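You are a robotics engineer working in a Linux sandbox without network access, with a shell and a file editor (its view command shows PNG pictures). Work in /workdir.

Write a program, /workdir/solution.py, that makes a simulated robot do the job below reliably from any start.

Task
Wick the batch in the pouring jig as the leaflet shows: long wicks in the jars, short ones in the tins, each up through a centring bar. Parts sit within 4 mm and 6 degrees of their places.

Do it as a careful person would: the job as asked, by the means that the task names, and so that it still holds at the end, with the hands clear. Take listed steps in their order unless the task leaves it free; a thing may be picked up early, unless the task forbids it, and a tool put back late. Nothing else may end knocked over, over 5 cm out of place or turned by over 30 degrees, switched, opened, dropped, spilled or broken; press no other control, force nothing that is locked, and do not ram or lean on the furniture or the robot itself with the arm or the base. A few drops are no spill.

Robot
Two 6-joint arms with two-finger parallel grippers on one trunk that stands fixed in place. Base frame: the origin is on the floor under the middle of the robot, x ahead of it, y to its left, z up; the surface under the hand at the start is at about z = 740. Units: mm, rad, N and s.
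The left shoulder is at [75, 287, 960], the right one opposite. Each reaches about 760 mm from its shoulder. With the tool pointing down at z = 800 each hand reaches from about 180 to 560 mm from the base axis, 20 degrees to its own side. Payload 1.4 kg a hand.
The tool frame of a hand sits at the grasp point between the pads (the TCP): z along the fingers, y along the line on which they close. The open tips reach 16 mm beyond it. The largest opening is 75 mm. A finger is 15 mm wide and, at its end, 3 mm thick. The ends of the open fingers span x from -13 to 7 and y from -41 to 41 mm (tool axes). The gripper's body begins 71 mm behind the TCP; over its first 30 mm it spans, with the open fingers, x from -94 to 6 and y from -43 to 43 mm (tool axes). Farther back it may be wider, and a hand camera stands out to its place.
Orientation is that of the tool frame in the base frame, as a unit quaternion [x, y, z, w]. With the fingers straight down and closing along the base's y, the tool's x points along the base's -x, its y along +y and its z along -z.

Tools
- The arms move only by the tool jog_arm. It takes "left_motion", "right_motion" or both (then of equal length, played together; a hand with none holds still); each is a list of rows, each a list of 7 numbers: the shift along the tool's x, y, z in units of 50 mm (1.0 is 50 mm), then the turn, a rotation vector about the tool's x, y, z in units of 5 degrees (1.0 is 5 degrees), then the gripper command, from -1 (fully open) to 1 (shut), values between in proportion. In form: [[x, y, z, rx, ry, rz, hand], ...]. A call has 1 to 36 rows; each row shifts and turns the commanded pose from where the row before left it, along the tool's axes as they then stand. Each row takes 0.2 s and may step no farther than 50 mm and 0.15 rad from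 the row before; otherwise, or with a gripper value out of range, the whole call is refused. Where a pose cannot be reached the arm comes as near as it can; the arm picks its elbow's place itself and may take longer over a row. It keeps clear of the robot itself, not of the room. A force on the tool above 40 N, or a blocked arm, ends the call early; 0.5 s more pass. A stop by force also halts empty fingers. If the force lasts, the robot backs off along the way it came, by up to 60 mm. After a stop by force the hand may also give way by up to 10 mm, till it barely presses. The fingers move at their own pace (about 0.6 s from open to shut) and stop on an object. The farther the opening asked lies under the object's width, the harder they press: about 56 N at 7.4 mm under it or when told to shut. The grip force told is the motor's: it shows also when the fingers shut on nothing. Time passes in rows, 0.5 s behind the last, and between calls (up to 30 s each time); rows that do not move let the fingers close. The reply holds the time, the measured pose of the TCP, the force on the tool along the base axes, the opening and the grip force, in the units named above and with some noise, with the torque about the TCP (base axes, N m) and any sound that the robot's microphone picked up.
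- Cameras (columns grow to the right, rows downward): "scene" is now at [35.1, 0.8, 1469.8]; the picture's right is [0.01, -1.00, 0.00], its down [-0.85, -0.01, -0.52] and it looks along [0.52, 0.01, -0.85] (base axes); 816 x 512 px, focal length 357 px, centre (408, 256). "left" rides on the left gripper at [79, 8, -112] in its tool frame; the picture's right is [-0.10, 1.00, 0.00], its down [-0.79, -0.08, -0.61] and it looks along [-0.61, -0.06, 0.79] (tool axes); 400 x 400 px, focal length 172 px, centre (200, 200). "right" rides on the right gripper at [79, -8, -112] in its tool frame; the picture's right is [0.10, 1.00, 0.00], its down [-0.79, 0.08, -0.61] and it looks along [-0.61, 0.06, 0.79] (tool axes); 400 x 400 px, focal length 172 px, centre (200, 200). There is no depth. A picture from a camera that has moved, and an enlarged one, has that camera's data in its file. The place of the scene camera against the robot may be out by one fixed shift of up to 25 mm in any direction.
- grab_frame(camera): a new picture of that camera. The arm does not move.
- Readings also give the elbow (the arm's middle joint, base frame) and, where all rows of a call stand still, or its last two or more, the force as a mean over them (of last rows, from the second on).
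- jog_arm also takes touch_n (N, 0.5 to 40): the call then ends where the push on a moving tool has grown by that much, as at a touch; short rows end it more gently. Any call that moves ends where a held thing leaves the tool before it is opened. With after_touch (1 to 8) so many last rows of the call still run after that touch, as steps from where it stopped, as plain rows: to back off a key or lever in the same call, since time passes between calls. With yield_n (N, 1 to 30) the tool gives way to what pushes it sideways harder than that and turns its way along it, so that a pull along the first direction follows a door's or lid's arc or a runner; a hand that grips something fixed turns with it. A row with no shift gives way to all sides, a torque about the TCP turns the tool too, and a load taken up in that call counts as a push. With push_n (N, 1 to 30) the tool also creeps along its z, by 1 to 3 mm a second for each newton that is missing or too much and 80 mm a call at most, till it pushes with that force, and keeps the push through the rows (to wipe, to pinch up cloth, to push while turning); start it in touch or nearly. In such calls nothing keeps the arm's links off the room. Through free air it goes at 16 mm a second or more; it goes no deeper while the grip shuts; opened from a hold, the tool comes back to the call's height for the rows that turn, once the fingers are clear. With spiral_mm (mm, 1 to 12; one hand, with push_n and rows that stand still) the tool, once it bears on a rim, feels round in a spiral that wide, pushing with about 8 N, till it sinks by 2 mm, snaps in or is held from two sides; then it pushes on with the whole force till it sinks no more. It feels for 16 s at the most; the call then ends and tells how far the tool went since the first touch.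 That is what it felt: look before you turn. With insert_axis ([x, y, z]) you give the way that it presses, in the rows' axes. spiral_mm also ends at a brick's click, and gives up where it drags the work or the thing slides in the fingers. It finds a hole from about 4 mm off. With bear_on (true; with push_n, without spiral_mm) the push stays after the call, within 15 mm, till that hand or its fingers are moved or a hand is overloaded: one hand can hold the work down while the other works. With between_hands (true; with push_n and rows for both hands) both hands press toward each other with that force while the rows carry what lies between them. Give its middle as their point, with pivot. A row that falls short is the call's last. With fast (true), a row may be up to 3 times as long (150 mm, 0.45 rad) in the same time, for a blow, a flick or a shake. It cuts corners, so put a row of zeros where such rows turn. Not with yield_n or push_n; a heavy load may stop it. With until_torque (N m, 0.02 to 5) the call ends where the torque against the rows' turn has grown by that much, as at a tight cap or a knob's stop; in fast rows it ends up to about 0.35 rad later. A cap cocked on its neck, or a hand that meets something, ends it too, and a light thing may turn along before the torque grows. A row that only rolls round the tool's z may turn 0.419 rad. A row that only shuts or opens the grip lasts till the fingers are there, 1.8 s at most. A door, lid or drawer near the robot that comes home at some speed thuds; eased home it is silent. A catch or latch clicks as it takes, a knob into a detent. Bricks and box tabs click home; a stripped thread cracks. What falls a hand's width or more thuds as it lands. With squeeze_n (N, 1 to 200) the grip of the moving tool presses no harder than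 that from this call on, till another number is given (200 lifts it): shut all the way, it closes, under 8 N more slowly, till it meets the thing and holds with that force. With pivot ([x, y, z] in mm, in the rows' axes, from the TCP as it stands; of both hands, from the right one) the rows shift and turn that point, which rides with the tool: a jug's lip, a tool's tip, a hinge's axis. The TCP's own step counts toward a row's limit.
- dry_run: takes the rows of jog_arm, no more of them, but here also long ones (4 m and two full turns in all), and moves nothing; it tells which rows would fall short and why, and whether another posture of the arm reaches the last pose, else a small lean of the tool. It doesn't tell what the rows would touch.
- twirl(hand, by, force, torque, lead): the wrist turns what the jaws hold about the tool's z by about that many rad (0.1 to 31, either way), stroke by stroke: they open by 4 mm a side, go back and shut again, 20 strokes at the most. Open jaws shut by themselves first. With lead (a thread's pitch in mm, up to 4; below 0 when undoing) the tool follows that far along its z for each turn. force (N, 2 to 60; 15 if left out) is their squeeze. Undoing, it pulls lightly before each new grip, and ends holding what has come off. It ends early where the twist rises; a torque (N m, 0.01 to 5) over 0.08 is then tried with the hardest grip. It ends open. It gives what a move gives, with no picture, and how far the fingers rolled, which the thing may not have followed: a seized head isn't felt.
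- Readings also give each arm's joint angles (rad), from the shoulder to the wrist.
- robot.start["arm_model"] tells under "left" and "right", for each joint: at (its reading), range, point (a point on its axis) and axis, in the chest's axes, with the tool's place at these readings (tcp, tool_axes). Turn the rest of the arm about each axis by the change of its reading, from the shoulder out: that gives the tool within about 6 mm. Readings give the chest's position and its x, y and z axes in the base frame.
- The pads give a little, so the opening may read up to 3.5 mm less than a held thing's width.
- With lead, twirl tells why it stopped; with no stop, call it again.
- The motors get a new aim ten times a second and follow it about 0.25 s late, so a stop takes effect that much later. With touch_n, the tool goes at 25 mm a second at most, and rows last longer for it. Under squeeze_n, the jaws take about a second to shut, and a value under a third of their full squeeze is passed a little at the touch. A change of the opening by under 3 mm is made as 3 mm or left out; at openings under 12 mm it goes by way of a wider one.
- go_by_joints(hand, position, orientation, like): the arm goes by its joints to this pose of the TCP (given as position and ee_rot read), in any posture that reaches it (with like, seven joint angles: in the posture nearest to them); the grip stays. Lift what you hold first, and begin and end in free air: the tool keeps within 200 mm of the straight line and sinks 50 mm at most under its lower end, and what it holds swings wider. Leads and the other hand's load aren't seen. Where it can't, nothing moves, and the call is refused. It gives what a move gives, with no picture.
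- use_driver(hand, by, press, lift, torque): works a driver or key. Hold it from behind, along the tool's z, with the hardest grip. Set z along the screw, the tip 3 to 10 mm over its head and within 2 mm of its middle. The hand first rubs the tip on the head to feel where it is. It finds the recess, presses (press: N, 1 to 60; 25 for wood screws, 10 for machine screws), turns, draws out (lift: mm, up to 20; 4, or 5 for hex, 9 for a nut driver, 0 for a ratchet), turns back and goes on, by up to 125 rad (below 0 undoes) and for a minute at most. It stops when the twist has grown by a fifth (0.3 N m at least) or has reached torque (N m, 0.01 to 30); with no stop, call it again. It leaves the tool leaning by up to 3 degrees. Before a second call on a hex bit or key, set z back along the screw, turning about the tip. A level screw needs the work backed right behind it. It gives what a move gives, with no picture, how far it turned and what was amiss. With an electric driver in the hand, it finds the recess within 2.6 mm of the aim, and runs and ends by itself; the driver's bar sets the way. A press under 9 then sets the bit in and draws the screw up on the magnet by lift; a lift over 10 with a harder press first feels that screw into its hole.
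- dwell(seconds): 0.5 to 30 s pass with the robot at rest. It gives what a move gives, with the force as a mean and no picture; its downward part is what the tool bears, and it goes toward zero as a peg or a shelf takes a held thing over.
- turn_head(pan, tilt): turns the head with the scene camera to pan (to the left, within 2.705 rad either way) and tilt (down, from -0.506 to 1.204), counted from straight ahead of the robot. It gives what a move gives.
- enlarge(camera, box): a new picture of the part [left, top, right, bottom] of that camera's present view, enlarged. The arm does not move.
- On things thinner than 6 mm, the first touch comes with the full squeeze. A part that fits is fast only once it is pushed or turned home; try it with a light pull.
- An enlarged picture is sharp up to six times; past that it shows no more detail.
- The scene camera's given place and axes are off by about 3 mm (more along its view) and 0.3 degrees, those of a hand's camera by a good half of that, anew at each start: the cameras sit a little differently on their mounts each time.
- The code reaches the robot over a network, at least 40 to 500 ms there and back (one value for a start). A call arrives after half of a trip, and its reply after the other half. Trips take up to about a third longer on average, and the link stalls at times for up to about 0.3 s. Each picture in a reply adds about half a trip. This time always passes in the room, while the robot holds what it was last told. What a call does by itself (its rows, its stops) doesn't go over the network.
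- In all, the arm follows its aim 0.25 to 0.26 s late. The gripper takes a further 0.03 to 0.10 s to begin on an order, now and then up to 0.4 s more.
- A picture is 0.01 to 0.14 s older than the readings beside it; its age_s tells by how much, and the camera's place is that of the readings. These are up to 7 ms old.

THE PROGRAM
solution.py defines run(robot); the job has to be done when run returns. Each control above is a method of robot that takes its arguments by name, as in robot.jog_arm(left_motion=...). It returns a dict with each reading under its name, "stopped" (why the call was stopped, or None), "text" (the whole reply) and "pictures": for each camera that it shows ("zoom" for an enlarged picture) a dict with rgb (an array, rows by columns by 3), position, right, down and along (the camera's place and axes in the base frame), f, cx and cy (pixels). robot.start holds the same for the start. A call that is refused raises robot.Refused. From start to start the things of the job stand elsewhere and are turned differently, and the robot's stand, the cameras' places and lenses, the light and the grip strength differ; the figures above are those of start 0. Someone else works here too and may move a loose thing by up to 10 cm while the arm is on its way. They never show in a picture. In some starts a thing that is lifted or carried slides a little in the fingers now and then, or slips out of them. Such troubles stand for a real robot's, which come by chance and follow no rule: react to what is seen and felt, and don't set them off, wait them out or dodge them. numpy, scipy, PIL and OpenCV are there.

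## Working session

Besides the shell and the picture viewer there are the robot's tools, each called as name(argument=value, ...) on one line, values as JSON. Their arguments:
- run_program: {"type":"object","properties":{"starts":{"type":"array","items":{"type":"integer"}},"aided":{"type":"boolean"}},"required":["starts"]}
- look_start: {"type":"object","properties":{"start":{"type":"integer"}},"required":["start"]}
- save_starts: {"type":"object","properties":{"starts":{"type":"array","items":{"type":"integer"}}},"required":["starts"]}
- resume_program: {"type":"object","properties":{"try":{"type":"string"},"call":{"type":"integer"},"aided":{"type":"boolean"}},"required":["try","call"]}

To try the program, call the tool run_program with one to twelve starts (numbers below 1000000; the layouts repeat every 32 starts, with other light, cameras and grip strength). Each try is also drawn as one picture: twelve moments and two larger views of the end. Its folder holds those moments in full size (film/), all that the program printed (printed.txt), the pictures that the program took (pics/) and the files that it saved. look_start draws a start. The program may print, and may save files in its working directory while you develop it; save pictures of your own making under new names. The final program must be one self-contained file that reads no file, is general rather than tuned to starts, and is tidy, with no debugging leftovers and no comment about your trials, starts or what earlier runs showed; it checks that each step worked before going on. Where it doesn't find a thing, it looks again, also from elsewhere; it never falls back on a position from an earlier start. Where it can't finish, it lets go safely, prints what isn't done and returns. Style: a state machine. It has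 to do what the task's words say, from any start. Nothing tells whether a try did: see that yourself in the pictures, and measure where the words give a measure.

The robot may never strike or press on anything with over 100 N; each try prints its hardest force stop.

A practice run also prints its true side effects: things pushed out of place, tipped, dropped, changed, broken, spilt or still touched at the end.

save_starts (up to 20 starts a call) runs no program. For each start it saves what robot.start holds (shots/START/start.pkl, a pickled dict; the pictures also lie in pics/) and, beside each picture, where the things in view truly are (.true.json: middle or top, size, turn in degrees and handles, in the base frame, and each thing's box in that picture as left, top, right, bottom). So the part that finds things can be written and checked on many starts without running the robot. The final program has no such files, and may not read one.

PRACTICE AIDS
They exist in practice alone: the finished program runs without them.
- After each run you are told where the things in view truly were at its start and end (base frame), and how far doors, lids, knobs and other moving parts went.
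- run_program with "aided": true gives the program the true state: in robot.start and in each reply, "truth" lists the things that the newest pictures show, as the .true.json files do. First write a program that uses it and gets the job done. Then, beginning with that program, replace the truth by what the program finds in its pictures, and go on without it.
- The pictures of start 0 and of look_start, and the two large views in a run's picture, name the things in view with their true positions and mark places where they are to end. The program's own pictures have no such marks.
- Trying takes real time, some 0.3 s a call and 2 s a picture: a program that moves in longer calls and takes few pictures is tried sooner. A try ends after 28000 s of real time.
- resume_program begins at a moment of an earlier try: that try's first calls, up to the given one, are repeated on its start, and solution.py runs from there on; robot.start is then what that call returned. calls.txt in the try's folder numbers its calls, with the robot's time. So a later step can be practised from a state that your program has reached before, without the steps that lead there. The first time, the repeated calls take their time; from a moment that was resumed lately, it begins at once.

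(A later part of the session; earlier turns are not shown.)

```bash
cd /workdir; cat src/30_find.py src/40_arm.py
```

```text
# --------------------------------------------------------------------------------------
# Finding things anywhere on the table
# --------------------------------------------------------------------------------------

AREA_LOW, AREA_HIGH = np.array([120.0, -680.0]), np.array([900.0, 680.0])
CLOTH_TONE = np.array([4.56, 4.81, 5.02])


def warmth(tone):
    return tone[..., 0] - tone[..., 2]


def colour_cast(view):
    """How far the camera's colours are off, judged by the blue cloth on the table."""
    points = grid(np.arange(250, 650, 5), np.arange(-450, 450, 5), [TABLE])
    tone = view.sample(view.project(points[view.shows(points)]))
    by_warmth = tone[np.argsort(warmth(tone))]
    return np.median(by_warmth[len(tone) // 20:len(tone) // 3], 0) - CLOTH_TONE


def is_yellow(tone):
    return (tone @ [0.5, 0.5, -1.0] > 0.44) & (tone[..., 0] - tone[..., 1] < 0.29)


def is_amber(tone):
    return (warmth(tone) > 0.25) & (tone[..., 0] - tone[..., 1] < 0.6)


def is_table(tone):
    return warmth(tone) < -0.25


def plan_view(view, height, mm, yaw=0.0):
    """The view as from straight above, true to scale at this height over the table."""
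    axes = view.pose[:3, :3]
    plane = turn('z', yaw) @ np.c_[[0, mm, 0], [mm, 0, 0], np.r_[AREA_LOW, TABLE + height]] - np.outer(view.eye, UP)
    lens = np.array([[view.f, 0, view.centre[0] - 0.5], [0, view.f, view.centre[1] - 0.5], [0, 0, 1]])
    size = tuple(((AREA_HIGH - AREA_LOW) / mm).astype(int)[::-1])
    return cv2.warpPerspective(view.tone, lens @ axes.T @ plane, size,
                               flags=cv2.INTER_LINEAR | cv2.WARP_INVERSE_MAP, borderMode=cv2.BORDER_REPLICATE)


def kernel_grid(reach, mm):
    steps = np.arange(-int(reach / mm), int(reach / mm) + 1) * mm
    return np.meshgrid(steps, steps, indexing='ij')


def peaks(response, least, apart, most):
    """The highest separate peaks, as (row, column)."""
    top = cv2.dilate(response, np.ones((apart, apart), np.uint8))
    cells = np.argwhere((response == top) & (response > least))
    return cells[np.argsort(-response[tuple(cells.T)])[:most]]


def oblongs(mask, half, yaws, mm, least, most):
    """Places and turns at which an oblong of this size fills the mask."""
    x, y = kernel_grid(np.hypot(*half) + 10, mm)
    responses = []
    for yaw in yaws:
        c, s = np.cos(yaw), np.sin(yaw)
        outside = np.maximum(np.abs(c * x + s * y) - half[0], np.abs(c * y - s * x) - half[1])
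        inner, border = outside < 0, (outside > 3) & (outside < 9)
        kernel = inner / inner.sum() - 0.5 * border / border.sum()
        responses.append(cv2.filter2D(mask.astype(np.float32), -1, kernel))
    which = np.argmax(responses, 0)
    return [(AREA_LOW + cell * mm, yaws[which[tuple(cell)]])
            for cell in peaks(np.max(responses, 0), least, int(24 / mm), most)]


def circles(view, height, radius, most):
    """Places of level circles at this height over the table."""
    flat = cv2.GaussianBlur(plan_view(view, height, 1.0), (0, 0), 0.8)
    gx, gy = cv2.Sobel(flat, -1, 0, 1) / 8, cv2.Sobel(flat, -1, 1, 0) / 8
    xx, yy, xy = (gx * gx).sum(2), (gy * gy).sum(2), (gx * gy).sum(2)
    size = np.sqrt(xx + yy) + 1e-6
    weight = 1 / (size * (size + 0.03))
    x, y = kernel_grid(radius + 3, 1.0)
    band = np.exp(-0.5 * (np.hypot(x, y) - radius) ** 2)
    double = 2 * np.arctan2(y, x)
    response = (cv2.filter2D(weight * (xx - yy), -1, band * np.cos(double) / band.sum())
                + cv2.filter2D(weight * 2 * xy, -1, band * np.sin(double) / band.sum()))
    return [AREA_LOW + cell for cell in peaks(response, 0.12, 9, most)]


def guess_jig(view):
    """Roughly where the jig is, by its wood and its shape; None if nothing is like it."""
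    flat = plan_view(view, HEIGHT[JIG], 3.0)
    wood = (warmth(flat) > 0.2) & ~is_yellow(flat)
    for xy, yaw in oblongs(wood, HALF[JIG], np.radians(np.arange(-90, 90, 2)), 3.0, 0.4, 1):
        return standing(JIG, xy, yaw)
    return None


def find_jig(view):
    """The jig in a head view. Its known size also sets the view's camera right."""
    jig, given = guess_jig(view), view.pose
    if jig is None:
        return None
    rises = np.arange(-30, 31, 3)[:, None] * unit(jig.top - view.eye)
    catch(view, jig, [], np.vstack([level_steps(JIG, 9) + np.r_[rise, 0, 0, 0] for rise in rises]), blur=2.0)
    view.pose = shifted(given, (TABLE - jig.position[2]) * UP)
    jig.pose[2, 3] = TABLE
    fit(view, {jig: on_table(JIG, 20)}, doubt=spread(0, 0, 10, 0.25, 0.25, 0.25), reaches=(5, 3, 2, 1.5, 1.2, 1.2))
    return jig if match(view, jig)[0] > 0.5 else None


def footprint_gap(one, other):
    """Roughly how far apart two things stand (below 0 where they would overlap)."""
    if one.kind in HALF:
        rim = grid(*(np.linspace(-half, half, int(half / 4) + 2) for half in HALF[one.kind]), [0])
    else:
        rim = compass(16) * (VESSEL_RADIUS if one.kind in VESSELS else DISC_RADIUS)
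    local = carry(inverse(other.pose) @ one.pose, rim)[:, :2]
    if other.kind in HALF:
        return (np.abs(local) - HALF[other.kind]).max(1).min()
    return np.hypot(*local.T).min() - (VESSEL_RADIUS if other.kind in VESSELS else DISC_RADIUS)


def stem_share(view, wick, others, low, high, slack=1.0):
    """The share of the stem between these heights that the view shows; None if it is hidden."""
    across = np.cross(UP, unit(view.eye - wick.position))
    marks = line(carry(wick.pose, low * UP), carry(wick.pose, high * UP), 16, across, RIDGE)
    marks = marks[view.shows(marks[:, :3], [other for other in others if other is not wick])]
    if len(marks) < 5:
        return None
    offset, strength = Probe(view, marks).seek(slack + 1.5)
    return float(np.mean((np.abs(offset) < slack) & (strength > FAINT)))


def stem_end(view, wick, others):
    """How far beyond its believed tip the wick's stem is seen to end; None if no end shows."""
    top, across = HEIGHT[wick.kind], np.cross(UP, unit(view.eye - wick.position))
    marks = line(carry(wick.pose, (top - 24) * UP), carry(wick.pose, (top + 24) * UP), 96, across, RIDGE)
    offset, strength = Probe(view, marks).seek(1.5)
    stem = strength * (np.abs(offset) < 1.0)
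    shown = view.shows(marks[:, :3], [other for other in others if other is not wick])
    stem = np.where(shown, stem / (stem + 0.1), np.nan)
    runs = np.lib.stride_tricks.sliding_window_view(stem, 12).mean(1)
    drops = np.nan_to_num(runs[:-12] - runs[12:])
    end = drops.argmax() + 12
    rounding = STEM_RADIUS * (1 / np.linalg.norm(np.cross(unit(wick.top - view.eye), wick.pose[:3, 2])) - 1)
    return end / 2 - 24 - rounding if drops.max() > 0.35 and np.nanmean(stem[end:]) < 0.25 else None


def find_tip(view, wick, others):
    """Fit a wick that stands in a vessel, and lean it till its tip is where the view has it."""
    refit(view, wick, others, spread(1.2, 1.2, 0, 1, 1, 0), spread(1.5, 1.5, 0, 4, 4, 0))
    beyond = stem_end(view, wick, others)
    if beyond is None or abs(beyond) > 8:
        return False
    ray = carry(wick.pose, (HEIGHT[wick.kind] + beyond) * UP) - view.eye
    tip = view.eye + ray * (wick.top[2] - view.eye[2]) / ray[2]
    wick.pose = frame(wick.position, swing(UP, unit(tip - wick.position)))
    return True


def tones(view, thing, others, points):
    """The colours at those of these points of the thing that are in view."""
    points = carry(thing.pose, points)
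    return view.sample(view.project(points[view.shows(points, [o for o in others if o is not thing])]))


def face_tones(view, thing, others):
    """The colours of a bar's top, a vessel's mouth or a wick's foot."""
    if thing.kind == BAR:
        points = grid(np.linspace(-30, 30, 10), [-5, 5], [HEIGHT[BAR]])
    elif thing.kind in VESSELS:
        points = np.vstack([compass(12) * radius for radius in (8, 19)]) + HEIGHT[thing.kind] * UP
    else:
        points = compass(12) * 6.5 + UP
    return tones(view, thing, others, points)


def right_colour(view, thing, others):
    """Whether the thing is amber, yellow or bare metal, as its kind asks."""
    tone = face_tones(view, thing, others)
    right = (is_yellow(tone) if thing.kind == BAR else is_amber(tone) if thing.kind == JAR else
             np.abs(warmth(tone)) < 0.35)
    return len(right) < 4 or right.mean() > 0.6


def gone(view, thing, others):
    """Whether bare table shows where the thing should be."""
    tone = face_tones(view, thing, others)
    return len(tone) >= 8 and is_table(tone).mean() > 0.6


def on_cloth(view, thing, others):
    """Whether the table's own colour shows round the thing's foot."""
    radius = {BAR: 24, JAR: 36, TIN: 36}.get(thing.kind, 17)
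    tone = tones(view, thing, others, compass(24) * radius)
    return len(tone) > 0 and is_table(tone).mean() > (0.5 if thing.kind in WICKS else 0.25)


def sighting(view, thing, others):
    """How sure (0 to 1) the view makes it that the thing is there; None if it is hidden."""
    share, count = match(view, thing, others)
    if count < (40 if thing.kind in VESSELS else 20):
        return None
    if thing.kind in WICKS:
        stem = stem_share(view, thing, others, 14, HEIGHT[thing.kind] - 4)
        share = min(share, 1.0 if stem is None else stem)
    return share * right_colour(view, thing, others)


def sighted(view, thing, others):
    return (sighting(view, thing, others) or 0.0) > (0.7 if thing.kind in WICKS else 0.55)


def find_parts(view, known):
    """The parts that stand on the table in this view, apart from the known things."""
    bars = oblongs(is_yellow(plan_view(view, 13, 1.5)), HALF[BAR], np.radians(np.arange(0, 180, 7.5)), 1.5, 0.25, 12)
    rounds = [[standing(JAR, xy) for xy in circles(view, HEIGHT[JAR], VESSEL_RADIUS - 1, 20)]
              + [standing(TIN, xy) for xy in circles(view, HEIGHT[TIN], VESSEL_RADIUS - 0.5, 20)],
              [standing(BAR, xy, yaw) for xy, yaw in bars],
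              [standing(SHORT_WICK, xy) for xy in circles(view, 1.0, DISC_RADIUS, 90)]]
    found = []
    for guesses in rounds:
        rated = []
        for thing in guesses:
            others = known + found
            if all(footprint_gap(thing, other) > -8 for other in others) \
                    and on_cloth(view, thing, others) and right_colour(view, thing, others):
                catch(view, thing, others, level_steps(thing.kind, 6 if thing.kind == BAR else 3))
                fit(view, {thing: on_table(thing.kind, 4)}, others, reaches=(2, 1.5))
                rated.append((sighting(view, thing, others) or 0.0, thing))
        for _, thing in sorted(rated, key=lambda entry: -entry[0]):
            others = known + found
            if all(footprint_gap(thing, other) > -3 for other in others) and sighted(view, thing, others):
                found.append(thing)
    for wick in found:
        if wick.kind in WICKS and (stem_share(view, wick, known + found, 74, 94) or 0.0) > 0.6:
            wick.kind = LONG_WICK
    return found


def surroundings(view, things, yaw):
    """Points on what else stands about, such as leaflets and other kits, and on the table, turned by yaw."""
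    mm = 4.0
    flat = plan_view(view, 0, mm, yaw)
    index = grid(*map(np.arange, flat.shape[:2]))
    cells = np.insert(AREA_LOW + mm * index, 2, TABLE, axis=1) @ turn('z', yaw).T
    covered = np.any([thing.hides(view.eye, cells, hollow=False) for thing in things], 0)
    shown = (view.shows(cells) & ~covered).reshape(flat.shape[:2])
    table = is_table(flat) & shown
    colourful = (cv2.erode(np.uint8(shown), np.ones((5, 5))) > 0) & ~table & (np.ptp(flat, axis=2) > 0.12)
    colourful = cv2.morphologyEx(np.uint8(colourful & (flat.max(2) > 4.2)), cv2.MORPH_OPEN, np.ones((3, 3)))
    pale = np.uint8(shown & (flat.min(2) > np.median(flat[table][:, 2]) + 0.05))
    points, far_edge = [], np.flatnonzero(shown.any(1))[-1] - 3
    for contour in cv2.findContours(pale, cv2.RETR_EXTERNAL, cv2.CHAIN_APPROX_SIMPLE)[0]:
        sheet = cv2.fillConvexPoly(np.zeros_like(pale), cv2.convexHull(contour), 1)
        if cv2.contourArea(contour) * mm ** 2 > 80 ** 2 and sheet[far_edge:].any():
            colourful[sheet > 0] = 0
            columns = np.flatnonzero(sheet[:far_edge].any(0) & (table.sum(0) > 25))[::2]
            rows = sheet.argmax(0)[columns]
            foot = cells.reshape(flat.shape)[rows, columns][~table[rows + 2, columns]]
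            points += [foot + height * turn('z', yaw) @ [0.55, 0, 1] for height in range(0, 200, 12)]
    marked = cells[(colourful.ravel() > 0) & (index % 2 == 0).all(1)]
    rays = (view.eye - marked) / (view.eye[2] - TABLE)
    points += [marked + height * rays for height in (10, 28, 46)]
    cloth = cv2.erode(cv2.morphologyEx(np.uint8(table), cv2.MORPH_CLOSE, np.ones((35, 35))), np.ones((21, 21)))
    return np.vstack(points), cells[(cloth.ravel() > 0) & (index % 4 == 0).all(1)]


# --------------------------------------------------------------------------------------
# The arms
# --------------------------------------------------------------------------------------

STRAIGHT_ELBOW = np.arctan2(60, 245)
JOINT_LOW = np.array([-2.583, -1.536, STRAIGHT_ELBOW + 0.12, -1.536, 0.035, -2.059])
JOINT_HIGH = np.array([3.019, 2.059, 3.054, 1.536, 3.107, 2.059])
PARKED = np.array([-1.1, 0.0, 1.6, 1.4, np.pi / 2, 0.0])
DOWN = np.diag([-1.0, 1.0, -1.0])
WIDEST = 75.0
FRICTION_LAG = np.array([[-3, -13, -15, -10, -6, -7], [7, 13, 8, 10, 7, 9]]) / 1000


def tool_pose(side, joints):
    """Where the joint readings put the tool; side is 1 for the left arm and -1 for the right."""
    axes = turn('z', -side * joints[0])
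    point = np.array([60, 300 * side, 960]) + 20 * axes[:, 0]
    for angle, link in ((joints[1], (0, 0, 264)), (joints[2] - np.pi / 2, (245, 0, 60)),
                        (joints[3] - np.pi / 2, (0, 0, -74))):
        axes = axes @ turn('y', angle)
        point = point + axes @ link
    axes = axes @ turn('x', side * (joints[4] - np.pi / 2)) @ turn('z', side * joints[5])
    return frame(point + axes @ (-44, 0, -166.3), axes @ DOWN)


def tool_joints(side, pose):
    """The joint readings for a tool pose; None where it is out of reach."""
    wrist = carry(pose, (-44, 0, -166.3)) - (60, 300 * side, 960)
    bearing = np.arctan2(wrist[1], wrist[0])
    axes = turn('z', -bearing) @ pose[:3, :3] @ DOWN
    pitch, cant = np.arctan2(axes[0, 2], axes[2, 2]), -np.arcsin(np.clip(axes[1, 2], -1, 1))
    roll = heading(turn('x', -cant) @ turn('y', -pitch) @ axes)
    out, rise = np.hypot(*wrist[:2]) - 20 + 74 * np.sin(pitch), wrist[2] + 74 * np.cos(pitch)
    upper, fore = 264, np.hypot(245, 60)
    cosine = (out ** 2 + rise ** 2 - upper ** 2 - fore ** 2) / (2 * upper * fore)
    if abs(cosine) > 1:
        return None
    bend = np.arccos(cosine)
    shoulder = np.arctan2(out, rise) - np.arctan2(fore * np.sin(bend), upper + fore * np.cos(bend))
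    elbow = bend + STRAIGHT_ELBOW
    return np.array([-side * bearing, shoulder, elbow, pitch + np.pi - shoulder - elbow,
                     np.pi / 2 + side * cant, side * roll])


def leeway(joints):
    """How far the posture is from a joint's stop or a stretched elbow."""
    if joints is None:
        return -1.0
    spare_reach = 516 * (1 - np.cos((joints[2] - STRAIGHT_ELBOW) / 2))
    return min((joints - JOINT_LOW).min(), (JOINT_HIGH - joints).min(), (spare_reach - 5) / 130)


def hand_axes(azimuth, tilt):
    """Fingers that close level and lean from straight down toward the azimuth."""
    return turn('z', azimuth) @ turn('y', -tilt) @ DOWN


@functools.lru_cache(None)
def gripper_corners(opening):
    """Convex pieces of the gripper in the tool frame: two tips, two fingers, body, wrist, beam, camera."""
    def slab(z, back, thickness, side):
        return grid([back, 7.5], side * (opening / 2 + np.array([0, thickness])), [z])

    tip, finger = ((16, -5, 3), (-15, -32, 7)), ((-15, -32, 7), (-53, -96, 26), (-72, -96, 26))
    pieces = [np.vstack([slab(*section, side) for section in piece]) for piece in (tip, finger) for side in (-1, 1)]
    wide = max(50, opening / 2 + 30)
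    camera = grid([-15, 15], [-24, 24], [-28, 1]) @ turn('y', np.radians(-37.7)).T + (79, 0, -113)
    beam = np.vstack([grid([-14], [-8, 8], [-133, -117]), grid([87], [-16, 16], [-130, -114])])
    return pieces + [grid([-96, 10], [-wide, wide], [-105, -71]), grid([-92, 0], [-45, 45], [-220, -105]), beam, camera]


@functools.lru_cache(None)
def gripper_faces(opening):
    return [faces(corners) for corners in gripper_corners(opening)]


class Arm:
    """One arm, with what its camera has shown of how far it is from its readings."""

    # Errors: six of the joints, a step of the tool, a shift of the base, and a passing rest.
    ERROR_SIZES = np.r_[np.radians([1.8] * 6), 2, 2, 2, np.radians([2] * 3), 15, 15, 4,
                        1.3, 1.3, 1.3, np.radians([0.45] * 3)]

    def __init__(self, robot, name):
        self.robot, self.name, self.side = robot, name, 1 if name == 'left' else -1
        self.errors, self.doubt = np.zeros(21), np.diag(self.ERROR_SIZES ** 2)
        self.lag, self.grip = FRICTION_LAG.copy(), -1.0
        self.read(robot.start)
        self.aim, self.adrift, self.looked_from = None, False, self.joints
        self.given_mount = inverse(tool_pose(self.side, self.joints)) @ View([robot.start['pictures'][name]]).pose
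        self.mount, self.view, self.cast = self.given_mount, None, None

    def read(self, reply):
        coarse = np.delete(reply[self.name + '_joint angles'], 2)
        fine = tool_joints(self.side, frame(reply[self.name + '_position'], tool_pose(self.side, coarse)[:3, :3]))
        self.joints = coarse if fine is None else fine
        self.opening = reply[self.name + '_opening']

    def pose_at(self, joints, errors=None):
        errors = self.errors if errors is None else errors
        pose = tool_pose(self.side, joints + errors[:6]) @ nudge(frame(), errors[6:12])
        return nudge(shifted(pose, errors[12:15]), errors[15:])

    def joints_for(self, pose):
        pose = shifted(nudge(pose, -self.errors[15:]), -self.errors[12:15])
        joints = tool_joints(self.side, pose @ inverse(nudge(frame(), self.errors[6:12])))
        return None if joints is None else joints - self.errors[:6]

    def leeway(self, pose):
        return leeway(self.joints_for(pose))

    @property
    def pose(self):
        return self.pose_at(self.joints)

    @property
    def parked(self):
        return np.abs(self.joints - PARKED).max() < 0.1

    def within_reach(self, pose):
        """The pose, drawn toward the shoulder as far as the arm needs."""
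        inward = unit((np.array([60, 300 * self.side, 0]) - pose[:3, 3]) * [1, 1, 0])
        for distance in (*range(10), *range(10, 200, 4)):
            joints = self.joints_for(shifted(pose, distance * inward))
            if joints is not None and joints[2] > STRAIGHT_ELBOW + 0.2:
                return shifted(pose, distance * inward)
        return pose

    # Moving

    def go_by_joints(self, joints):
        pose = tool_pose(self.side, joints)
        self.read(self.robot.go_by_joints(hand=self.name, position=pose[:3, 3].tolist(),
                                          orientation=Rotation.from_matrix(pose[:3, :3]).as_quat().tolist()))
        self.aim, self.adrift = joints.copy(), False

    def jog(self, aims, **options):
        """Lead the joints' aim through these postures. False if the robot stopped on the way."""
        aims = np.clip(aims, JOINT_LOW + 0.002, JOINT_HIGH - 0.002)
        rows, last = [], tool_pose(self.side, self.joints if self.aim is None else self.aim)
        for aim in aims:
            goal = tool_pose(self.side, aim)
            step = step_between(last, goal)
            count = int(max(np.linalg.norm(step[:3]) / 48, np.linalg.norm(step[3:]) / 0.145)) + 1
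            for _ in range(count):
                local = step.reshape(2, 3) @ last[:3, :3] / count
                rows.append([*(local[0] / 50).tolist(), *(local[1] / np.radians(5)).tolist(), self.grip])
                last = nudge(last, step / count)
        for first in range(0, len(rows), 36):
            reply = self.robot.jog_arm(**{self.name + '_motion': rows[first:first + 36]}, **options)
            self.read(reply)
            if reply['stopped']:
                self.aim, self.adrift = self.joints.copy(), True
                return False
        self.aim = aims[-1]
        self.adrift |= np.abs(self.aim - self.joints).max() > 0.06
        return True

    def follow(self, poses, learn=True):
        """Pass through these poses, leading each joint by what its friction holds it back."""
        aim, anchor, aims = self.aim, self.joints, []
        way, run = np.zeros(6, int), np.zeros(6)
        for pose in poses:
            joints = self.joints_for(self.within_reach(pose))
            if joints is None:
                return False
            moving, rising = np.abs(joints - anchor) > 0.002, (joints > anchor).astype(int)
            run = np.where(moving, np.abs(joints - anchor) + run * (rising == way), run)
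            way, anchor = np.where(moving, rising, way), np.where(moving, joints, anchor)
            aim = np.where(run > 0, joints + self.lag[way, range(6)], aim)
            aims.append(aim)
        if not self.jog(aims + [aim]):
            return False
        if learn:
            surprise = np.clip(self.aim - self.joints - self.lag[way, range(6)], -0.008, 0.008)
            self.lag[way, range(6)] += 0.25 * surprise * (run > 0.02)
        return True

    def glide(self, goal, pace=12.0, learn=True):
        """Go straight to the goal, easing in, at about so many mm a row."""
        start = self.pose
        step = step_between(start, goal)
        count = int(1.5 * max(np.linalg.norm(step[:3]), 250 * np.linalg.norm(step[3:])) / pace) + 2
        return self.follow([nudge(start, share * step) for share in eased(count)], learn)

    def miss(self, goal, point):
        return carry(goal, point) - carry(self.pose, point)

    def settle(self, goal, point, across, along=1.5):
        """Bring a point of the tool to where the goal has it, by feedback on the readings.

        False if it stays clearly farther off than was asked.
        """
        reachable = self.within_reach(goal)
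        for attempt in range(8):
            if attempt % 4 == 0 and np.linalg.norm(step_between(self.pose, goal)[3:]) > np.radians(1.2):
                self.glide(goal)
            here, miss = carry(self.pose, point), self.miss(reachable, point)
            if np.hypot(*miss[:2]) < across and abs(miss[2]) < along:
                break
            slopes = [carry(self.pose_at(self.joints + 1e-4 * axis), point) - here for axis in np.eye(6)[:3]]
            need = np.r_[np.linalg.solve(np.transpose(slopes) / 1e-4, miss), 0, 0, 0]
            need /= max(np.abs(need).max() / 0.05, 1)
            sign = np.where(need > 0, 1, -1)
            lag = sign * self.lag[(sign + 1) // 2, range(6)]
            wound = np.clip(sign * (self.aim - self.joints), lag - 0.002, lag + 0.02)
            aim = np.where(np.abs(need) > 0.0008, self.joints + need + sign * wound, self.aim)
            if not self.jog([(self.aim + aim) / 2, aim, aim]):
                return False
        miss = self.miss(goal, point)
        return np.hypot(*miss[:2]) < across + 2 and abs(miss[2]) < along + 3

    def route(self, goal, height, pace):
        """Poses no lower than this height, from over the hand to over the goal."""
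        tops = [raised(pose, height) for pose in (self.pose, goal)]
        start, end = (self.joints_for(self.within_reach(pose)) for pose in tops)
        if start is None or end is None:
            return []
        shares = np.linspace(0, 1, int(np.abs((end - start) * [560, 400, 400, 250, 250, 200]).max() / pace) + 2)
        poses = [self.pose_at(start + share * (end - start)) for share in shares]
        heights = tops[0][2, 3] + shares * (tops[1][2, 3] - tops[0][2, 3])
        return [shifted(pose, (z - pose[2, 3]) * UP) for pose, z in zip(poses, heights)]

    def travel(self, goal, height, pace):
        """Go up to this height and across, to stop over the goal."""
        if self.adrift and self.glide(raised(self.pose, height), pace, learn=False):
            self.go_by_joints(self.joints)
        start, level = self.pose, self.route(goal, height, pace)
        rise = max(height - start[2, 3], 0)
        climb = [shifted(start, share * rise * UP) for share in eased(int(1.5 * rise / pace) + 1)]
        return bool(level) and self.follow(climb + level)

    def set_opening(self, opening):
        """Give the opening for the moves to come."""
        self.grip = float(np.clip(1 - 2 * opening / WIDEST, -1, 1))

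    def work_fingers(self, opening, squeeze=25.0):
        self.set_opening(opening)
        return self.jog([self.aim] * 2, squeeze_n=squeeze)

    # Looking

    def look(self, points):
        """A view from the hand, enlarged round these points."""
        picture = self.robot.grab_frame(camera=self.name)['pictures'][self.name]
        view = View([picture])
        joints = tool_joints(self.side, view.pose @ inverse(self.given_mount))
        self.joints = self.joints if joints is None else joints
        kept = np.exp(-np.linalg.norm(self.joints - self.looked_from) / 0.7)
        fade = np.r_[np.ones(15), np.full(6, kept)]
        self.errors, self.looked_from = fade * self.errors, self.joints
        self.doubt = np.outer(fade, fade) * self.doubt + np.diag((1 - fade ** 2) * self.ERROR_SIZES ** 2)
        view.pose = self.pose @ self.mount
        pixels, size = view.project(np.asarray(points)), picture['rgb'].shape[0]
        half = np.clip(np.ptp(pixels, axis=0).max() / 2 + 14, size / 7, size / 3)
        middle = np.clip((pixels.min(0) + pixels.max(0)) / 2, half, size - half)
        zoom = self.robot.enlarge(camera=self.name, box=np.r_[middle - half, middle + half].tolist())
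        view = View([picture, zoom['pictures']['zoom']])
        view.pose = self.pose @ self.mount
        self.cast = colour_cast(view) if self.cast is None else self.cast
        view.tone -= self.cast
        view.screens = [(inverse(self.mount), planes - [0, 0, 0, 1.2])
                        for planes in gripper_faces(round(self.opening))[:5]]
        self.view = view
        return view

    def centre_camera(self, view):
        """Find from the open fingers how the camera really sits on the gripper."""
        screens, view.screens = view.screens, []
        fingers, shifts = Thing(FINGERS, self.pose), np.arange(-5, 5.1, 1)
        catch(view, fingers, [], grid(shifts, shifts, shifts, [0], [0], [0]), blur=1.0)
        fit(view, {fingers: spread(5, 5, 5, 0, 0, 0)}, reaches=(2, 1.5, 1.2))
        found = match(view, fingers)[0] > 0.7
        if found:
            self.mount = inverse(fingers.pose) @ view.pose
        view.pose = self.pose @ self.mount
        view.screens = [(inverse(self.mount), planes) for _, planes in screens]
        return found

    def locate(self, view, landmarks, unsure=None, screens=()):
        """Learn from a view of the landmarks where the hand is; unsure things move to fit it."""
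        start, unsure = self.pose, unsure or {}
        slopes = np.transpose([step_between(start, self.pose_at(self.joints, self.errors + 1e-3 * change))
                               for change in np.diag(self.ERROR_SIZES)]) / (1e-3 * self.ERROR_SIZES)
        doubt = slopes @ self.doubt @ slopes.T + spread(0.2, 0.2, 0.2, 0.08, 0.08, 0.08)
        fixed = {Thing(thing.kind, thing.pose): on_table(thing.kind, 0 if thing.kind == JIG else 0.8)
                 for thing in landmarks if thing not in unsure and np.linalg.norm(thing.position - view.eye) < 520}
        everything = [*fixed, *unsure, *screens]
        marks = np.vstack([edges(view, thing, everything) for thing in fixed] + [np.zeros((0, 10))])
        if len(marks) > 60:
            count = 2500 if np.trace(doubt[:3, :3]) > 100 else 400
            step = hunt(view, marks[::len(marks) // 300 + 1], start[:3, 3], 2 * doubt, count)
            view.pose = start @ inverse(nudge(start, step)) @ view.pose
        for thing in unsure:
            catch(view, thing, everything, level_steps(thing.kind, 9))
        first = step_between(start, view.pose @ inverse(self.mount))
        step, left = fit(view, {**fixed, **unsure}, everything, doubt, start[:3, 3], first)
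        shares = np.array([match(view, thing, everything) for thing in [*fixed, *unsure]] + [(0, 1)])
        if np.average(shares[:, 0], weights=shares[:, 1]) < 0.55:
            view.pose = start @ self.mount
            return False
        gain = self.doubt @ slopes.T @ np.linalg.inv(doubt)
        self.errors = self.errors + gain @ step
        self.doubt = self.doubt - gain @ (doubt - left) @ gain.T
        self.errors[15:] += step_between(self.pose, view.pose @ inverse(self.mount))
        return True


def eased(count):
    """Shares of a way, from after its start to its end, slow at both."""
    return (1 - np.cos(np.pi * np.arange(1, count + 1) / count)) / 2
```

```bash
cd /workdir; cat src/50_plan.py
```

```text
# --------------------------------------------------------------------------------------
# Choosing grasps
# --------------------------------------------------------------------------------------

TILTS = np.radians([-24, -12, 0, 8, 16, 24, 32, 38, 44, 50, 56, 64, 72])
PLATE = np.vstack([grid([163], np.arange(-436, 437, 8), [790, 810, 830, 850]),
                   grid(np.arange(0, 160, 8), [-436, 436], [810, 850]),
                   grid(np.arange(0, 160, 16), np.arange(-432, 433, 16), [850])])
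LEAST_GAP = 1.5


@functools.lru_cache(None)
def skin(kind):
    """Points on the thing's surface."""
    top = HEIGHT[kind]
    if kind in VESSELS:
        return np.vstack([compass(36) * VESSEL_RADIUS + z * UP for z in np.linspace(0, top, int(top / 9))])
    if kind in WICKS:
        stem = [compass(3) * 3 + z * UP for z in np.linspace(0, top + 2, int(top / 6))]
        return np.vstack([compass(12) * DISC_RADIUS, *stem])
    (x, y), spacing = HALF[kind], 3.5
    points = grid(*(np.linspace(-half, half, int(2 * half / spacing)) for half in (x, y)), [top, top / 2, 0])
    rim = (np.abs(points[:, 0]) == x) | (np.abs(points[:, 1]) == y)
    points = points[rim | (points[:, 2] == top) & (np.arange(len(points)) % 7 == 0)]
    tabs = grid(np.arange(-12, 13, 4), np.r_[-225:-205:4, 209:226:4], [8])
    return np.vstack([points, tabs]) if kind == JIG else points


@functools.lru_cache(None)
def gripper_table(opening):
    """The gripper's planes, evenly many to a piece, with more room asked for away from the tips."""
    pieces = [planes - [0, 0, 0, extra] for planes, extra in zip(gripper_faces(opening), (0, 0, 1, 1, 4, 4, 4, 4))]
    most = max(map(len, pieces))
    return np.float32([np.resize(planes, (most, 4)) for planes in pieces])


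class Obstacles:
    """Points that the gripper and its load must keep off, and poses of it that have failed."""

    def __init__(self, things, others, failed=()):
        self.points = np.vstack([others, *(carry(thing.pose, skin(thing.kind)) for thing in things)])
        self.failed = failed

    def near(self, point, distance=215):
        return Obstacles([], self.points[np.hypot(*(self.points - point)[:, :2].T) < distance], self.failed)

    def failures(self, pose):
        steps = (step_between(failed, pose) for failed in self.failed)
        return sum(np.linalg.norm(step[:3]) < 15 and np.linalg.norm(step[3:]) < 0.35 for step in steps)

    def gap(self, pose, opening, load=None):
        """About how near the gripper at this pose, with a load's planes, comes to anything."""
        corners = carry(pose, np.vstack(gripper_corners(opening)))
        over_table = corners[32:, 2].min() - TABLE - 5
        low = corners[:, 2].min() - (25 if load is None else 125)
        local = np.float32(carry(inverse(pose), self.points[self.points[:, 2] > low]))
        if not len(local):
            return over_table
        table = gripper_table(opening)
        apart = (table[..., :3] @ local.T + table[..., 3:]).max(1).min()
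        if load is not None:
            apart = min(apart, (load[:, :3] @ local.T + load[:, 3:]).max(0).min())
        return min(apart, over_table)


Style = collections.namedtuple('Style', 'tilt by_ends slide')
Grasp = collections.namedtuple('Grasp', 'cost arm azimuth style opening gap')


def grasp_pose(thing, azimuth, style):
    """The tool's pose for taking a thing: a bar low by its sides or ends, the others near the top."""
    axes = hand_axes(azimuth, style.tilt)
    if thing.kind == BAR:
        rise = 2.5 + 8 * np.cos(style.tilt) + 7.5 * abs(np.sin(style.tilt))
        point = rise * UP - 8 * axes[:, 2] + (style.slide - 3.0 * style.by_ends) * turn('z', azimuth)[:, 0]
    else:
        point = (HEIGHT[thing.kind] - (13 if thing.kind == JAR else 10)) * UP
    return frame(thing.position, swing(UP, thing.pose[:3, 2])) @ frame(point, axes)


def hover_pose(thing, pose):
    """The pose straight above a grasp at which the fingertips are well over the thing."""
    tips = carry(pose, grid([-5, 7.5], [0], [16]))[:, 2].min()
    return shifted(pose, (thing.top[2] + 20 - tips) * UP)


def openings(kind, by_ends):
    """The openings with which the fingers can pass the thing, the preferred one first."""
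    return (75,) if by_ends else (74, 65) if kind in VESSELS else (40, 29) if kind == BAR else (30, 18)


def holds(thing, seated):
    """The styles in which the thing may be held, each with what speaks against it and its azimuths."""
    for tilt in TILTS:
        cost = (tilt / (0.22 if seated and thing.kind in WICKS else 0.3 if tilt < 0 else 0.45)) ** 2
        if thing.kind != BAR:
            yield Style(tilt, False, 0), cost, np.radians(np.arange(-180, 180, 15))
            continue
        along = heading(thing.pose) + np.array([0, np.pi])
        yield Style(tilt, True, 0), cost + 6, along + np.pi / 2
        for slide in (0,) if seated else (0, -22, 22):
            yield Style(tilt, False, slide), cost + abs(slide) / 22, along


def grasps(thing, arms, obstacles, seated=False):
    """The best grasp of the thing for each arm and style."""
    obstacles, best = obstacles.near(thing.position), {}
    for arm, (style, drawback, azimuths) in itertools.product(arms, holds(thing, seated)):
        free, key, choices = [], (arm.name, style), openings(thing.kind, style.by_ends)
        for azimuth in azimuths:
            pose = grasp_pose(thing, azimuth, style)
            room = arm.leeway(pose)
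            room = room if room < 0.05 else min(room, arm.leeway(hover_pose(thing, pose)) + 0.015)
            if room >= 0.05:
                cost = drawback + (max(0.25 - room, 0) / 0.1) ** 2 - 0.1 * room + 8 * obstacles.failures(pose)
                free.append((cost, azimuth, pose))
        for cost, azimuth, pose in sorted(free, key=lambda entry: entry[0]):
            for rank, opening in enumerate(choices[-1:] if seated and thing.kind == BAR else choices):
                if key in best and best[key].cost <= cost + 1.5 * rank:
                    break
                gap = obstacles.gap(pose, opening)
                total = cost + 1.5 * rank + (max(13 - gap, 0) / 3.5) ** 2 + (max(6 - gap, 0) / 1.2) ** 2
                if gap >= LEAST_GAP and (key not in best or total < best[key].cost):
                    best[key] = Grasp(total, arm, azimuth, style, opening, gap)
    return best


def least_cost(found):
    return min((grasp.cost for grasp in found.values()), default=np.inf)


def pair_up(takes, puts):
    """The cheapest way to take and put with one hold, as (cost, take, put)."""
    pairs = [(takes[key].cost + puts[key].cost, takes[key], puts[key]) for key in takes if key in puts]
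    return min(pairs, key=lambda pair: pair[0], default=(np.inf, None, None))


def free_spots(cloth, obstacles, count):
    """Places on the table with room all round, best near the middle of both arms' reach."""
    cloth = cloth[(cloth[:, 0] > 240) & (np.hypot(cloth[:, 0] - 60, np.abs(cloth[:, 1]) - 300) < 560)]
    room = cKDTree(obstacles.points[:, :2]).query(cloth[:, :2])[0]
    merit = np.minimum(room, 70) - 0.12 * np.hypot(cloth[:, 0] - 330, cloth[:, 1])
    spots = []
    for k in np.argsort(-merit):
        if room[k] > 28 and len(spots) < count and all(np.linalg.norm(cloth[k] - spot) > 45 for spot in spots):
            spots.append(cloth[k])
    return spots


def stopovers(kind, cloth, arms, obstacles):
    """Free places for a part to be set down on its way, each with its grasps."""
    found = []
    for spot in free_spots(cloth, obstacles, 16):
        for yaw in np.radians(np.arange(-90, 90, 30)) if kind == BAR else [0.0]:
            place = standing(kind, spot, yaw)
            room = cKDTree(obstacles.near(spot).points[:, :2]).query(carry(place.pose, skin(kind))[:, :2])[0].min()
            if room > 12:
                found.append((place, grasps(place, arms, obstacles)))
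    return found
```

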